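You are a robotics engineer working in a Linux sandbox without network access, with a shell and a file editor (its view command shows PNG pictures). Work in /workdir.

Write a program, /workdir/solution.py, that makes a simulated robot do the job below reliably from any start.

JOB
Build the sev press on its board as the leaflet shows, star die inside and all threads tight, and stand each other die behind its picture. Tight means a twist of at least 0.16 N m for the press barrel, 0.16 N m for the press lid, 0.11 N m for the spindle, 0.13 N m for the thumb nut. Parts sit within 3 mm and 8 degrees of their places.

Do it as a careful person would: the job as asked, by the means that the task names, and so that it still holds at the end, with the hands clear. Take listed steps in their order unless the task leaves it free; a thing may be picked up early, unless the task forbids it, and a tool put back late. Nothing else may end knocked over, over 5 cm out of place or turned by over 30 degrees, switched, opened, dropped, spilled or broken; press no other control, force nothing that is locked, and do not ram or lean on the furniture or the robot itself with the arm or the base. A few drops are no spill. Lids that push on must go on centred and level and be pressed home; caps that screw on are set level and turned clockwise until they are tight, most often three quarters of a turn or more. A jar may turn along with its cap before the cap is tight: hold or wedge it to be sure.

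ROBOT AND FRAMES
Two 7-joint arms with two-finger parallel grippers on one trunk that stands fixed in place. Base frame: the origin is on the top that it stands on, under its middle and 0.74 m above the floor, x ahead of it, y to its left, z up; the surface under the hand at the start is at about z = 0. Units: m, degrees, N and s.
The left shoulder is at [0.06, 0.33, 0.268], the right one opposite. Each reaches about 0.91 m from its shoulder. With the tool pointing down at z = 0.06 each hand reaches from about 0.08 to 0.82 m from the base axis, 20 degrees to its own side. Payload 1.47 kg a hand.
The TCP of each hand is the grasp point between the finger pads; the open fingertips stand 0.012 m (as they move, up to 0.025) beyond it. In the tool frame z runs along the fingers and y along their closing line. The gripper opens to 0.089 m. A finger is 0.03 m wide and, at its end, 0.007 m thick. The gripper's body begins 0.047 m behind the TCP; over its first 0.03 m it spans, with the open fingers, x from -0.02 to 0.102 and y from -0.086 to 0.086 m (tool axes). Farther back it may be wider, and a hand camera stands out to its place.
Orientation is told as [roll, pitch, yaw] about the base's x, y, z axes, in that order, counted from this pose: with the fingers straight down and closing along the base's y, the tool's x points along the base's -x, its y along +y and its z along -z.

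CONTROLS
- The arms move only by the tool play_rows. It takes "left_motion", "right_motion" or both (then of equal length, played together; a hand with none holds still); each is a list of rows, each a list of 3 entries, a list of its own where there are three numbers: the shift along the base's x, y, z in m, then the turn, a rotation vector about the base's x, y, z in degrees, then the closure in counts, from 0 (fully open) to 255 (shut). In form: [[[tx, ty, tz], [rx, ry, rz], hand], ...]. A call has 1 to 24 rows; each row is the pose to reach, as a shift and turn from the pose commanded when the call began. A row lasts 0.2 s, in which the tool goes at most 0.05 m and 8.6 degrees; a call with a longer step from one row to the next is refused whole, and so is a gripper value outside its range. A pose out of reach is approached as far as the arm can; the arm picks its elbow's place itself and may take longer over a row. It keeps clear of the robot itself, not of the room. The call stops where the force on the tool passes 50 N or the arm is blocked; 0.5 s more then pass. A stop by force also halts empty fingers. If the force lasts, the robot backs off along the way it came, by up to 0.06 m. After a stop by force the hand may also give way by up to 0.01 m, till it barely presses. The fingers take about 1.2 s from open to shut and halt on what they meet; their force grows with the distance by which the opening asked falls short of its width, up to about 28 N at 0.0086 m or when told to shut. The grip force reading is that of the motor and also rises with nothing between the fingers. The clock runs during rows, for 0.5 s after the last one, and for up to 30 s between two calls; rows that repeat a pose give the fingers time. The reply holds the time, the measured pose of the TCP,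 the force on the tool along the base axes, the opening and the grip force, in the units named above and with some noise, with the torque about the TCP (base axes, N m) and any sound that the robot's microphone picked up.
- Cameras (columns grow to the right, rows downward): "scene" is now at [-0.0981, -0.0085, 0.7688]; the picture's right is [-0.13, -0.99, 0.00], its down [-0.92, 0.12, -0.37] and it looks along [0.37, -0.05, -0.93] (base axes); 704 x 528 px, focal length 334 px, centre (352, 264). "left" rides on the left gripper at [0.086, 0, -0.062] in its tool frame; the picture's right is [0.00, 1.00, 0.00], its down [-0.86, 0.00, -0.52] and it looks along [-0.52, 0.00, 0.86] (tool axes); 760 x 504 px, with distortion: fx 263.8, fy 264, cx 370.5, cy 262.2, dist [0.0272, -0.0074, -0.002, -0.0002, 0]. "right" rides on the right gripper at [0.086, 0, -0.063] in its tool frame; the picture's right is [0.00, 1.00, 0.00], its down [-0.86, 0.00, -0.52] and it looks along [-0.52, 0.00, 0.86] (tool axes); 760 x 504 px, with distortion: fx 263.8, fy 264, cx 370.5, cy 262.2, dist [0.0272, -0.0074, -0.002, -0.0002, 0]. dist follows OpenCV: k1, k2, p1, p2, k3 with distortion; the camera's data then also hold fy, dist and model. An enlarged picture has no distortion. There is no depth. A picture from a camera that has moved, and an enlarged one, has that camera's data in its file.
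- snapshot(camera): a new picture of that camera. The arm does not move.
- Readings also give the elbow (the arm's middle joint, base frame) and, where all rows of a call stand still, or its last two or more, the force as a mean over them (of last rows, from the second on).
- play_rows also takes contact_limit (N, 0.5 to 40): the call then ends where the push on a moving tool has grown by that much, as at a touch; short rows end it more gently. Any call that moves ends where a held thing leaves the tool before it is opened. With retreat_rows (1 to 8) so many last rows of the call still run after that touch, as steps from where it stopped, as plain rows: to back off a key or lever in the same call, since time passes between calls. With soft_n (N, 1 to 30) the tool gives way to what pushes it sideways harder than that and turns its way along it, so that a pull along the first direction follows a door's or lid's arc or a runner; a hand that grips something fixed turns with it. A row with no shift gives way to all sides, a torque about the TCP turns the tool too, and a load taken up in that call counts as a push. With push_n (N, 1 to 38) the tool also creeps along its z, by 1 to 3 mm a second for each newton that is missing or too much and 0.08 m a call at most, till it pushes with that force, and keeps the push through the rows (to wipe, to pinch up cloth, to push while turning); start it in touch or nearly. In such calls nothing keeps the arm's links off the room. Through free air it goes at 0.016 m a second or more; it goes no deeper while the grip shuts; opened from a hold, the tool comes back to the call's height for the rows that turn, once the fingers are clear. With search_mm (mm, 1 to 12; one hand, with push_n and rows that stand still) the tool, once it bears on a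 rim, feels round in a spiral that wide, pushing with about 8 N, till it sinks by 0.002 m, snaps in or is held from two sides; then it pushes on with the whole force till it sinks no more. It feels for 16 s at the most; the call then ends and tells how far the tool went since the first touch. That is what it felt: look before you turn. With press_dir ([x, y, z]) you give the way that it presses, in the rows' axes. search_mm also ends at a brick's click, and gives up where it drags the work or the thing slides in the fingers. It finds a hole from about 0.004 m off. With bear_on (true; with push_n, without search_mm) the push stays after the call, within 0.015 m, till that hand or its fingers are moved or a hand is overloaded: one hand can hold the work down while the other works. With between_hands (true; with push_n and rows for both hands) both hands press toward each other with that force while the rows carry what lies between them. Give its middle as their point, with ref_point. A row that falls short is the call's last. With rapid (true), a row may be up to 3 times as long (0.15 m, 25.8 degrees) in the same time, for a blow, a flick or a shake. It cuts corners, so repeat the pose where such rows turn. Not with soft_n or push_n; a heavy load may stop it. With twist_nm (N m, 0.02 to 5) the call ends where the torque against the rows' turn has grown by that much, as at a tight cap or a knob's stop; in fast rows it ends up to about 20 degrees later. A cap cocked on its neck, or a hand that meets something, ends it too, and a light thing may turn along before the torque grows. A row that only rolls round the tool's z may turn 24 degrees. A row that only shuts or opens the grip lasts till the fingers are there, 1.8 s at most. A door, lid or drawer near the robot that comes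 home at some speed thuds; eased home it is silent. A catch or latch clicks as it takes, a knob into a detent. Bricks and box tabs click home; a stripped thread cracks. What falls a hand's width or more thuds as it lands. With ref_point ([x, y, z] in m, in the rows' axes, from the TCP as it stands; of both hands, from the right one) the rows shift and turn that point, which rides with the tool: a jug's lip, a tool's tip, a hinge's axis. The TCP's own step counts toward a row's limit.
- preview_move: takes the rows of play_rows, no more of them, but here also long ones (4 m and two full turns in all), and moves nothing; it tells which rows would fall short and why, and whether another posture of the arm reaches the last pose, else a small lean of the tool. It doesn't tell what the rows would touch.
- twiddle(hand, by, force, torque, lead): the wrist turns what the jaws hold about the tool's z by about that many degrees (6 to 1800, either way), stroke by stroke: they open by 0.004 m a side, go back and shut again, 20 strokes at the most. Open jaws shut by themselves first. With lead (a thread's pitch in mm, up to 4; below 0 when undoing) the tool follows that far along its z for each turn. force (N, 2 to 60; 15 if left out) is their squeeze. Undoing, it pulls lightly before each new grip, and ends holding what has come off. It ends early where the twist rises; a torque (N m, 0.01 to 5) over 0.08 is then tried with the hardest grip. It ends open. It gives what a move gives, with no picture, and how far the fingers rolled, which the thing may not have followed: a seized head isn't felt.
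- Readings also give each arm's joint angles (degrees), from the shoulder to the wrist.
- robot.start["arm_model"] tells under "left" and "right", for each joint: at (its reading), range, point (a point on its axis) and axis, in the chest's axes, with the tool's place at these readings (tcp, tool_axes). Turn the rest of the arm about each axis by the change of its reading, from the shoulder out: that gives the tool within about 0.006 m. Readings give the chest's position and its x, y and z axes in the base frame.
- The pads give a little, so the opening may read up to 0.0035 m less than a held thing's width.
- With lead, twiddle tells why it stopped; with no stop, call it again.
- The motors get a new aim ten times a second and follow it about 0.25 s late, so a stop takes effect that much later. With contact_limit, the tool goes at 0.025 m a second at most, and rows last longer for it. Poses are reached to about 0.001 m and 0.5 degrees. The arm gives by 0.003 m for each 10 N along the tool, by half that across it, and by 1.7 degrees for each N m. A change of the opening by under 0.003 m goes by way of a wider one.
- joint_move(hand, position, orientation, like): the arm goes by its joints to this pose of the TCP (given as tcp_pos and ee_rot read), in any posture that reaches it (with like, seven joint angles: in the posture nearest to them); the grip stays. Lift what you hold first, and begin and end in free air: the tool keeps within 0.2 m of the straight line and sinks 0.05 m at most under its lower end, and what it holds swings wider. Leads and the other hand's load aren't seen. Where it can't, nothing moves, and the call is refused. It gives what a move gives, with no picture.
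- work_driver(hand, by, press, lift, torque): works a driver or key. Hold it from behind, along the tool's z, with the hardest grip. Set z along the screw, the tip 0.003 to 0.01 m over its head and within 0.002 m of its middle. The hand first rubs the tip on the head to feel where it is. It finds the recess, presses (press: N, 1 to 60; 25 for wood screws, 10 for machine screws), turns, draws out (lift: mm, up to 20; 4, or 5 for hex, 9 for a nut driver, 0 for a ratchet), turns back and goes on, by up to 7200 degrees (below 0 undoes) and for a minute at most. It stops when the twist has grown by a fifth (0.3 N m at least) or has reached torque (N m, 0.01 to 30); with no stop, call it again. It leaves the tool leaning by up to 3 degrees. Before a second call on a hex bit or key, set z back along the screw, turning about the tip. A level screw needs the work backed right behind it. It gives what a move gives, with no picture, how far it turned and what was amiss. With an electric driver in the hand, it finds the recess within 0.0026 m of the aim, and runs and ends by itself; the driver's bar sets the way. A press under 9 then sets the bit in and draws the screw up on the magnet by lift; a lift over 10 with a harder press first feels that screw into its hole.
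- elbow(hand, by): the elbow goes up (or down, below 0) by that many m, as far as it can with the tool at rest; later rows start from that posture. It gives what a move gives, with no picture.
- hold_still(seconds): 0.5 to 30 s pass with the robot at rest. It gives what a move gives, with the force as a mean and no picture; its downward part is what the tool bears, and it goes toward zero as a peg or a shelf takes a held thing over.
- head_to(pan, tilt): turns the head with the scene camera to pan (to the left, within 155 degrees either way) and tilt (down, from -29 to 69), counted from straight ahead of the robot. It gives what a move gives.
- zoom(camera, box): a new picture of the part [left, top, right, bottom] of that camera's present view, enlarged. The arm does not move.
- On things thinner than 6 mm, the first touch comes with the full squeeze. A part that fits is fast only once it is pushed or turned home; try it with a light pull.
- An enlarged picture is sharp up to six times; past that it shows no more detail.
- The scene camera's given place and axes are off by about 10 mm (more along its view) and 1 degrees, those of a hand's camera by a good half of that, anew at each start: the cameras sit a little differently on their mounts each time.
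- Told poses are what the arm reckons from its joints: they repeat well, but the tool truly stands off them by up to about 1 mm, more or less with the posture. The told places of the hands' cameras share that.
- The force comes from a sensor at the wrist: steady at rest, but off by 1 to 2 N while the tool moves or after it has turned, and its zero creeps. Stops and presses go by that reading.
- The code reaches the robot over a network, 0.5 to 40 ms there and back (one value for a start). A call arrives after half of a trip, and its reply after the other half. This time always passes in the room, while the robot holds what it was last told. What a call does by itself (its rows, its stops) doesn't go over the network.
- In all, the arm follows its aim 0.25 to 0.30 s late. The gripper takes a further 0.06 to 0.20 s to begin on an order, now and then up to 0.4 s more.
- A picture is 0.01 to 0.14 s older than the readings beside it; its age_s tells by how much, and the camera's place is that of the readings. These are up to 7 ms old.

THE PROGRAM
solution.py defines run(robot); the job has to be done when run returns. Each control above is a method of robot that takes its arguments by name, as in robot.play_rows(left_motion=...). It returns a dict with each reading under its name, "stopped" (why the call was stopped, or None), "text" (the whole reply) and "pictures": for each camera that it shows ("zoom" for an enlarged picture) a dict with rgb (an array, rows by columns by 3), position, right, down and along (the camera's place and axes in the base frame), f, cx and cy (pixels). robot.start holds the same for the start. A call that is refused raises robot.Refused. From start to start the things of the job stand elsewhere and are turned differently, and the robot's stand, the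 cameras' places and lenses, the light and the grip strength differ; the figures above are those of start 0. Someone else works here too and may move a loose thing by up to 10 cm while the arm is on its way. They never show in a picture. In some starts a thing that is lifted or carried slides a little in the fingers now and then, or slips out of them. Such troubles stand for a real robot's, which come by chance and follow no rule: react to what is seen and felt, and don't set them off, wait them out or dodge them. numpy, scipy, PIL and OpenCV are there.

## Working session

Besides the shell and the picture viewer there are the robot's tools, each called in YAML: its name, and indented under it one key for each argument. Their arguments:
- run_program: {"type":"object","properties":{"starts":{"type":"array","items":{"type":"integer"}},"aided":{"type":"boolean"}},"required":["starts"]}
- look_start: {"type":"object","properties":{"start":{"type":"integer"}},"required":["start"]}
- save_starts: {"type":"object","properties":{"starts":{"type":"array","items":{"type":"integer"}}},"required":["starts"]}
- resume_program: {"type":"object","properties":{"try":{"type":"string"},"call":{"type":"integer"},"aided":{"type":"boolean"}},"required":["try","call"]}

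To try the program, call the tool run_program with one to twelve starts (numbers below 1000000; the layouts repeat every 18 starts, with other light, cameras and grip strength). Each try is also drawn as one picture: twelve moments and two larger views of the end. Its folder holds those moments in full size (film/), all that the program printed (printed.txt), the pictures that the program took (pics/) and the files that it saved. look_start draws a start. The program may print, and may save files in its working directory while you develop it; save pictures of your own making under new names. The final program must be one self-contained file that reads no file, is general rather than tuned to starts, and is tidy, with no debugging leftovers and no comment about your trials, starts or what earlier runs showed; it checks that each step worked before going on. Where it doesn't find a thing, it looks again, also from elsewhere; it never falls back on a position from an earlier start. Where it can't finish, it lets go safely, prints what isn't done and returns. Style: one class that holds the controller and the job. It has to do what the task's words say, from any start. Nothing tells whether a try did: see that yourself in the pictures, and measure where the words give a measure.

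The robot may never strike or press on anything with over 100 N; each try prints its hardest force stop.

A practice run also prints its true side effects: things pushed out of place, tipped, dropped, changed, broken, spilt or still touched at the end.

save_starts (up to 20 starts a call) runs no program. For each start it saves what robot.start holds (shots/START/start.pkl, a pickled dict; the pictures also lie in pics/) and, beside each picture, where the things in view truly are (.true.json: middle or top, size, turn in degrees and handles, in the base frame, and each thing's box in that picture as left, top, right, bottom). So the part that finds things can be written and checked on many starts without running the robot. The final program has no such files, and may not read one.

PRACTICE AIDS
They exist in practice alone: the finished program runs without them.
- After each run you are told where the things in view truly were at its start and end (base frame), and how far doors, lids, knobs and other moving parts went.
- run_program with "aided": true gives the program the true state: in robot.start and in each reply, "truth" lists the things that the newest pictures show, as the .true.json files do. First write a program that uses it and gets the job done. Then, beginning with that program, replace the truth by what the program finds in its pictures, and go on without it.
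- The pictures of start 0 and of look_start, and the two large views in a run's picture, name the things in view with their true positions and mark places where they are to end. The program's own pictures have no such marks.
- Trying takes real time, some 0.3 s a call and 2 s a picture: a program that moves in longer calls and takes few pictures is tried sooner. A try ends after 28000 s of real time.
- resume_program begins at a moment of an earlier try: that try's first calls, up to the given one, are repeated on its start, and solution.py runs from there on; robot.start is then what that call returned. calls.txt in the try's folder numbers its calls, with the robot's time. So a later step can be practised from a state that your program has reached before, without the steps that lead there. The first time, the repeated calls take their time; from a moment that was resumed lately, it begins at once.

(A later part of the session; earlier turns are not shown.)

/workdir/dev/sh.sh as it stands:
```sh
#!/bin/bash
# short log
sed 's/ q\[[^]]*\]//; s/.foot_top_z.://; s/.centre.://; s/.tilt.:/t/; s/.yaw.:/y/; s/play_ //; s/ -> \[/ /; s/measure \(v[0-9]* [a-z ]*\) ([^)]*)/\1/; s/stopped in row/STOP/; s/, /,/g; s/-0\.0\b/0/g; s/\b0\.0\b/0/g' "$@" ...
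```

```bash
cd /workdir; cut -c1-200 runs/017_start0/out.txt; cut -c1-200 runs/017_start3/out.txt
```

```text
  #2 t3.7 joint l  p[339.9, 460.2, 350.1] r[0.0, -0.1, -154.9] F[-0.1, 0.3, 0.3] Tz-0.04 w88.8/0.1 q[-24, -33, -1, 126, 0, 86, 1]
  #4 t5.0 play_ r4  p[427.2, -345.0, 349.4] r[0.0, 0.0, 0.1] F[0.2, -0.4, -0.4] Tz0.0 w88.8/0.0 q[70, -41, -49, 116, -30, 93, -153]
  #5 t8.8 joint r  p[340.4, -459.6, 350.0] r[0.2, 0.1, 155.2] F[-0.1, -1.3, -0.5] Tz0.0 w88.8/0.0 q[-24, -33, -1, 127, 0, 86, 0]
r [110 120 130 140 150 160 170 180 190 200 210]
  #7 t13.8 joint r  p[296.4, -413.0, 349.8] r[0.1, 0.0, 8.8] F[0.0, -0.5, 0.6] Tz0.0 w88.8/0.1 q[32, -20, -37, 113, 168, -84, -10]
  #8 t15.8 play_ r2  p[296.4, -412.8, 349.7] r[0.1, 0.1, 8.9] F[-0.16, -0.29, 0.14] Tz-0.01 w19.9/0.0 q[33, -20, -37, 113, 168, -84, -10]
home 1 off 0 z 0.05 ..YYYYYYYYY
home 1 off 0 z 0.15 ..YYYYYYYYY
home 1 off 45 z 0.05 .YYYYYYYYYo
home 1 off 45 z 0.15 .oYYYYYYYYY
home 1 off -45 z 0.05 .YYYYYYYYYY
home 1 off -45 z 0.15 ..YYYYYYYYY
home 1 off 90 z 0.05 ....YYYYYYo
home 1 off 90 z 0.15 ...YYYYYYYY
home 1 off -90 z 0.05 ....YYYYYYY
home 1 off -90 z 0.15 ..oYYYYYYYY
home 1 off 90 lean -75 YYYYYY
home 1 off 90 lean -60 .oYYYY
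home 1 off 90 lean -45 ..oYYY
home 1 off 90 lean 45 ..oYYY
home 1 off 90 lean 60 .YYYYY
home 1 off 90 lean 75 YYYYYY
home 1 off -90 lean -75 YYYYYY
home 1 off -90 lean -60 .YYYYY
home 1 off -90 lean -45 ...YYY
home 1 off -90 lean 45 ...YYY
home 1 off -90 lean 60 .oYYYY
home 1 off -90 lean 75 YYYYYY
real 36
  #2 t1.4 play_ l4  p[459.3, -47.2, 349.3] r[0.0, 0.1, 0.0] F[0.1, 0.1, -0.7] Tz0.0 w88.8/0.2 q[37, 15, 8, 78, -2, 87, -135]
  #3 t4.8 joint l  p[339.6, 459.8, 349.8] r[-0.1, 0.1, -154.7] F[-1.6, -1.3, -0.3] Tz-0.03 w88.8/0.0 q[-24, -33, -1, 127, 0, 86, 1]
  #5 t6.2 play_ r4  p[433.1, -472.2, 350.4] r[-0.1, -0.2, 0.0] F[-0.2, 0.0, -0.4] Tz-0.01 w88.8/0.0 q[-73, -22, 42, 112, 15, 84, 146]
  #6 t9.8 joint r  p[340.0, -460.1, 350.4] r[-0.1, 0.2, 155.0] F[0.5, -1.4, 2.5] Tz-0.01 w88.8/0.0 q[-25, -33, 0, 127, 0, 86, 0]
r [110 120 130 140 150 160 170 180 190 200 210]
  #8 t15.2 joint r  p[296.4, -247.1, 350.2] r[-0.1, -0.2, -8.8] F[0.0, 0.0, 0.2] Tz0.01 w88.8/0.0 q[-32, -20, 36, 113, -168, -84, 10]
  #9 t17.1 play_ r2  p[296.3, -247.1, 350.1] r[-0.1, -0.2, -8.8] F[0.02, 0.05, 0.16] Tz0.01 w20.4/0.0 q[-32, -20, 36, 113, -168, -84, 10]
home 2 off 0 z 0.05 ..oYYYYYYYY
home 2 off 0 z 0.15 ..ooYYYYYYY
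home 2 off 45 z 0.05 .ooYYYYYYYY
home 2 off 45 z 0.15 .ooYYYYYYYY
home 2 off -45 z 0.05 .oYYYYYYYYo
home 2 off -45 z 0.15 ..YYYYYYYYY
home 2 off 90 z 0.05 ....YYYYYYY
home 2 off 90 z 0.15 ...YYYYYYYY
home 2 off -90 z 0.05 ....YYYYYYo
home 2 off -90 z 0.15 ..oYYYYYYYY
home 2 off 90 lean -75 oooooo
home 2 off 90 lean -60 .ooooo
home 2 off 90 lean -45 ...YYY
home 2 off 90 lean 45 ...YYY
home 2 off 90 lean 60 .oYYYY
home 2 off 90 lean 75 YYYYYY
home 2 off -90 lean -75 YYYYYY
home 2 off -90 lean -60 .YYYYY
home 2 off -90 lean -45 ...YYY
home 2 off -90 lean 45 ...YYY
home 2 off -90 lean 60 .ooooo
home 2 off -90 lean 75 oooooo
real 47
```

```bash
cd /workdir; W=190 dev/sh.sh runs/013_start15/out.txt | sed -n '/CHECKPOINT 127/,$p' | grep -v 'check_hold\|= v\|^ *< \|> take\|> let_go' | grep -A9 '> lower' | grep -v '^--' | cut -c1-190 | tail -62; W=190 dev/sh.sh runs/014_start15/out.txt | grep 'twidd\|lower\|TRUTH' | cut -c1-200
```

```text
> lower right (368.0 78.7 34.8 y-91.0 t-89.0,1.0) 3
  #152 t231.5 r13 {'contact_limit': 3} p[367.5,79.1,60.0] r[0.2,-0.1,-91.5] F[0.2,-0.5,0.1] Tz0.01 w3.3/20.7 STOP 11 (right hand): the force on the tool changed by as much as was asked; the 
left 0.0004984728957744822
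  #154 t233.0 r2  p[367.4,79.1,60.8] r[0.2,-0.1,-91.5] F[0.18,-0.15,0.04] Tz0.0 w13.9/0
  #155 t235.0 r7  p[367.4,78.8,110.6] r[0.2,-0.1,-91.5] F[-0.13,-0.04,0.23] Tz0.0 w13.9/0
    TRUTH fine die (368.0 78.9 35.4 y-91.0 t-89.0,1.0) { [0.368,0.079,0.035],y -91.0,t 0, [0.01,0.06]}
    TRUTH board (328.4 104.6 0.1 y-91.0 t0,0) { [0.328,0.104,0.012],y -91.0,t 0, [0,0.024]}
CHECKPOINT 156 fine die real 198
  #158 t238.3 r13  p[203.9,-127.5,140.1] r[-0.1,0.1,-75.1] F[-0.21,-0.33,0.09] Tz0.0 w13.9/0
  #159 t239.7 r2  p[203.9,-127.4,140.1] r[-0.1,0.1,-75.1] F[0.17,0.1,0] Tz-0.01 w24.1/0.2
> lower right (366.7 11.7 34.5 y-91.0 t-89.0,1.0) 3
  #177 t257.8 r13 {'contact_limit': 3} p[366.7,10.7,73.7] r[0.6,0.1,-90.1] F[0.3,0.1,0.5] Tz0.0 w3.3/21.2 STOP 3 (right hand): the force on the tool changed by as much as was asked; the comm
left 0.016847962866782362
  #179 t259.3 r2  p[366.7,10.7,73.6] r[0.6,0.1,-89.6] F[0.12,-0.01,0.06] Tz0.01 w13.9/0
  #180 t261.2 r7  p[366.8,10.6,123.8] r[0.6,0.1,-89.6] F[0.21,-0.19,0.07] Tz-0.01 w13.9/0
    TRUTH coarse die (366.6 12.1 35.1 y-91.0 t-89.0,1.0) { [0.367,0.011,0.035],y -91.0,t 0, [0.01,0.061]}
    TRUTH board (328.2 104.7 -0.2 y-91.0 t0,0) { [0.328,0.104,0.012],y -91.0,t 0, [0,0.024]}
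CHECKPOINT 181 coarse die real 222
  #183 t263.1 r6  p[366.8,10.4,350.1] r[0.7,0.1,-89.5] F[0.4,0.2,0.1] Tz-0.01 w13.9/0.1
  #184 t264.9 joint r  p[339.7,-460.2,349.6] r[-0.1,0.1,154.9] F[0.2,-0.1,0] Tz0.02 w13.9/0.1
> lower left (329.5 169.1 16.1 y-91.2 t-0.1,0)
  #205 t289.1 l9 {'contact_limit': 4} p[329.6,168.7,52.9] r[0.3,0.2,148.8] F[0.2,0.2,-0.9] Tz0.0 w58.7/23.8 STOP 4 (left hand): the force on the tool changed by as much as was asked; the com
left 0.007301194609937577
  #207 t290.4 l2  p[329.5,168.7,53.0] r[0,0.7,148.8] F[-0.02,0.02,0.08] Tz0.0 w67.7/0
  #208 t292.4 l7  p[328.9,168.9,102.6] r[0,0.7,148.8] F[-0.07,0.33,-0.11] Tz0.0 w67.7/0.1
    TRUTH die ring (330.3 168.7 16.0 y-91.3 t0,-0.1) { [0.329,0.169,0.026],y 149.0,t 0, [0.016,0.036]}
    TRUTH board (328.2 104.1 0 y-91.2 t-0.1,0) { [0.328,0.104,0.012],y -91.0,t 0, [0,0.024]}
CHECKPOINT 209 ring in real 251
  #211 t294.6 l7  p[329.4,168.5,350.4] r[0,0.8,148.8] F[0.4,0.4,0.3] Tz0.0 w67.7/0.1
  #212 t296.9 joint l  p[340.1,459.7,350.2] r[0.2,0.1,-155.2] F[-0.2,0.2,-0.2] Tz0.0 w67.7/0
> lower left (330.1 169.0 22.1 y28.6 t0.1,-0.1)
  #262 t357.1 l12 {'contact_limit': 4} p[329.3,168.7,112.5] r[0.2,-0.3,-148.2] F[0.3,0,-2.2] Tz0.0 w51.2/23.3 STOP 8 (left hand): the force on the tool changed by as much as was asked; the c
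left 0.006266886919617694
CHECKPOINT 263 barrel touch real 302
  #264 t430.5 twidd l {'by': 1400,'lead': 2,'torque': 0.22,'force': 25} p[330.3,168.7,108.0] r[0.5,0.8,88.4] F[1.59,-0.68,-0.23] Tz-0.01 w65.7/0.1 fingers rolled: 1075.0 strokes: 8 stopped: 
  #265 t432.0 l2  p[330.4,168.7,108.0] r[0.5,0.8,88.4] F[1.8,-0.69,-0.15] Tz-0.01 w63.7/0.1
  #266 t434.0 l7  p[330.1,169.0,159.0] r[0.5,0.9,88.4] F[0.87,-0.47,-0.16] Tz-0.01 w63.7/0.1
    TRUTH press barrel (330.4 170.2 22.3 y28.6 t-0.1,-0.1) { [0.33,0.17,0.07],y 135.0,t 0, [0.022,0.117]}
    TRUTH board (328.6 104.3 0.2 y-91.2 t0.0,-0.2) { [0.328,0.105,0.012],y -92.0,t 0, [0,0.024]}
CHECKPOINT 267 barrel in real 367
> lower left (331.0 170.1 40.4 y-32.6 t-0.2,-0.1)
  #289 t461.1 l24 {'contact_limit': 4} p[329.7,169.5,159.7] r[-0.6,0.4,147.4] F[-0.3,0.2,-1.0] Tz0.0 w13.9/24.0
  #290 t465.5 l19 {'contact_limit': 4} p[329.8,169.6,128.0] r[-0.6,0.4,147.4] F[0.47,-0.06,-0.85] Tz-0.01 w13.9/23.7
left 7.032773976822781e-05
  #292 t466.7 l2  p[330.0,169.5,127.9] r[-0.6,0.5,147.4] F[0.61,-0.23,-0.31] Tz0.0 w16.5/0.1
  #293 t468.7 l7  p[330.0,170.0,178.7] r[-0.6,0.4,147.4] F[-0.02,-0.03,0.04] Tz-0.01 w17.2/0
    TRUTH piston (331.0 170.2 22.9 y-32.6 t-0.1,-0.1) { [0.33,0.17,0.059],y -42.0,t 0, [0.022,0.095]}
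    TRUTH press barrel (331.0 170.1 22.4 y27.4 t-0.2,-0.1) { [0.33,0.17,0.07],y 135.0,t 0, [0.022,0.117]}
CHECKPOINT 294 piston in real 397
  #296 t471.2 l9  p[388.0,309.0,140.3] r[0.3,0,-179.6] F[0.34,0.16,-0.46] Tz-0.01 w17.2/0.1
> lower left (330.3 169.9 105.3 y27.3 t-0.2,-0.2)
  #316 t492.9 l11 {'contact_limit': 4} p[329.9,170.0,135.0] r[-0.2,0.3,-150.8] F[-0.8,-0.8,-0.4] Tz0.01 w58.7/23.6 STOP 7 (left hand): the force on the tool changed by as much as was asked; 
left 0.005950558194393107
    TRUTH press lid (330.0 169.9 111.2 y27.3 t-0.3,-0.2) { [0.33,0.17,0.125],y -143.0,t 0, [0.111,0.139]}
CHECKPOINT 317 lid touch real 422
  #318 t567.9 twidd l {'by': 1400,'lead': 2,'torque': 0.22,'force': 25} p[330.3,169.5,129.7] r[-0.3,-0.5,80.9] F[1.57,-0.61,-0.93] Tz0.0 w73.9/0.2 fingers rolled: 1058.0 strokes: 8 stopped: 
    TRUTH press lid (330.6 170.9 106.0 y-101.0 t-0.2,-0.4) { [0.33,0.17,0.119],y -142.0,t 0, [0.105,0.133]}
    TRUTH board (328.5 104.9 0.3 y-92.5 t0.1,-0.3) { [0.327,0.105,0.012],y -93.0,t 0, [0,0.024]}
CHECKPOINT 319 lid screwed real 494
real 494
    TRUTH spindle (414.2 -275.3 56.6 y-86.5 t0.3,0) { [0.413,-0.276,0.107],y -86.0,t 0, [0.057,0.157]}
> lower right (330.9 170.3 114.2 y27.9 t0.1,-0.2)
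< lower 0.0005521
    TRUTH spindle (331.1 170.4 114.8 y27.9 t0,-0.2) { [0.331,0.169,0.165],y 28.0,t 1, [0.114,0.215]}
    TRUTH press lid (330.9 170.3 104.2 y27.9 t0.1,-0.2) { [0.33,0.17,0.119],y -142.0,t 0, [0.105,0.133]}
  #349 t621.4 twidd r {'by': 360,'lead': 4,'torque': 0.08,'force': 20} p[330.2,168.9,201.5] r[0.2,-0.4,118.3] F[0.05,-0.09,-0.49] Tz0.04 w32.7/0 fingers rolled: 360.0 strokes: 3
    TRUTH spindle (330.5 169.3 109.2 y-152.0 t0.5,-0.2) { [0.331,0.169,0.159],y 28.0,t 0, [0.109,0.209]}
  #351 t648.4 twidd r {'by': 360,'lead': 4,'torque': 0.08,'force': 20} p[331.2,170.7,197.4] r[0,-0.4,118.4] F[-0.06,-0.19,-0.33] Tz0.02 w32.7/0.1 fingers rolled: 360.0 strokes: 3
    TRUTH spindle (331.6 171.2 105.2 y-151.9 t0.3,-0.3) { [0.33,0.17,0.155],y 28.0,t 0, [0.105,0.205]}
  #353 t675.4 twidd r {'by': 360,'lead': 4,'torque': 0.08,'force': 20} p[330.0,170.5,194.0] r[-0.6,-0.1,118.2] F[-0.14,-0.29,-0.23] Tz0.03 w32.7/0 fingers rolled: 360.0 strokes: 3
    TRUTH spindle (331.4 171.0 101.7 y-152.1 t-0.4,-0.3) { [0.33,0.17,0.151],y 28.0,t 0, [0.101,0.201]}
  #355 t702.1 twidd r {'by': 360,'lead': 4,'torque': 0.08,'force': 20} p[330.5,170.1,190.3] r[-0.6,0.3,117.8] F[-0.02,-0.22,-0.93] Tz0.03 w33.7/0.1 fingers rolled: 360.0 strokes: 3
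    TRUTH spindle (332.2 170.0 97.9 y-152.5 t-0.5,0) { [0.33,0.17,0.147],y 28.0,t 0, [0.097,0.197]}
  #357 t723.1 twidd r {'by': 360,'lead': 4,'torque': 0.08,'force': 20} p[329.4,170.5,189.6] r[0.6,0.2,-92.3] F[-0.09,0.12,-0.3] Tz0.02 w34.0/0.1 fingers rolled: 10.0 strokes: 2 stopped: the 
    TRUTH spindle (331.1 171.6 97.3 y-2.6 t-0.7,-0.1) { [0.33,0.17,0.147],y -2.0,t 0, [0.097,0.197]}
```

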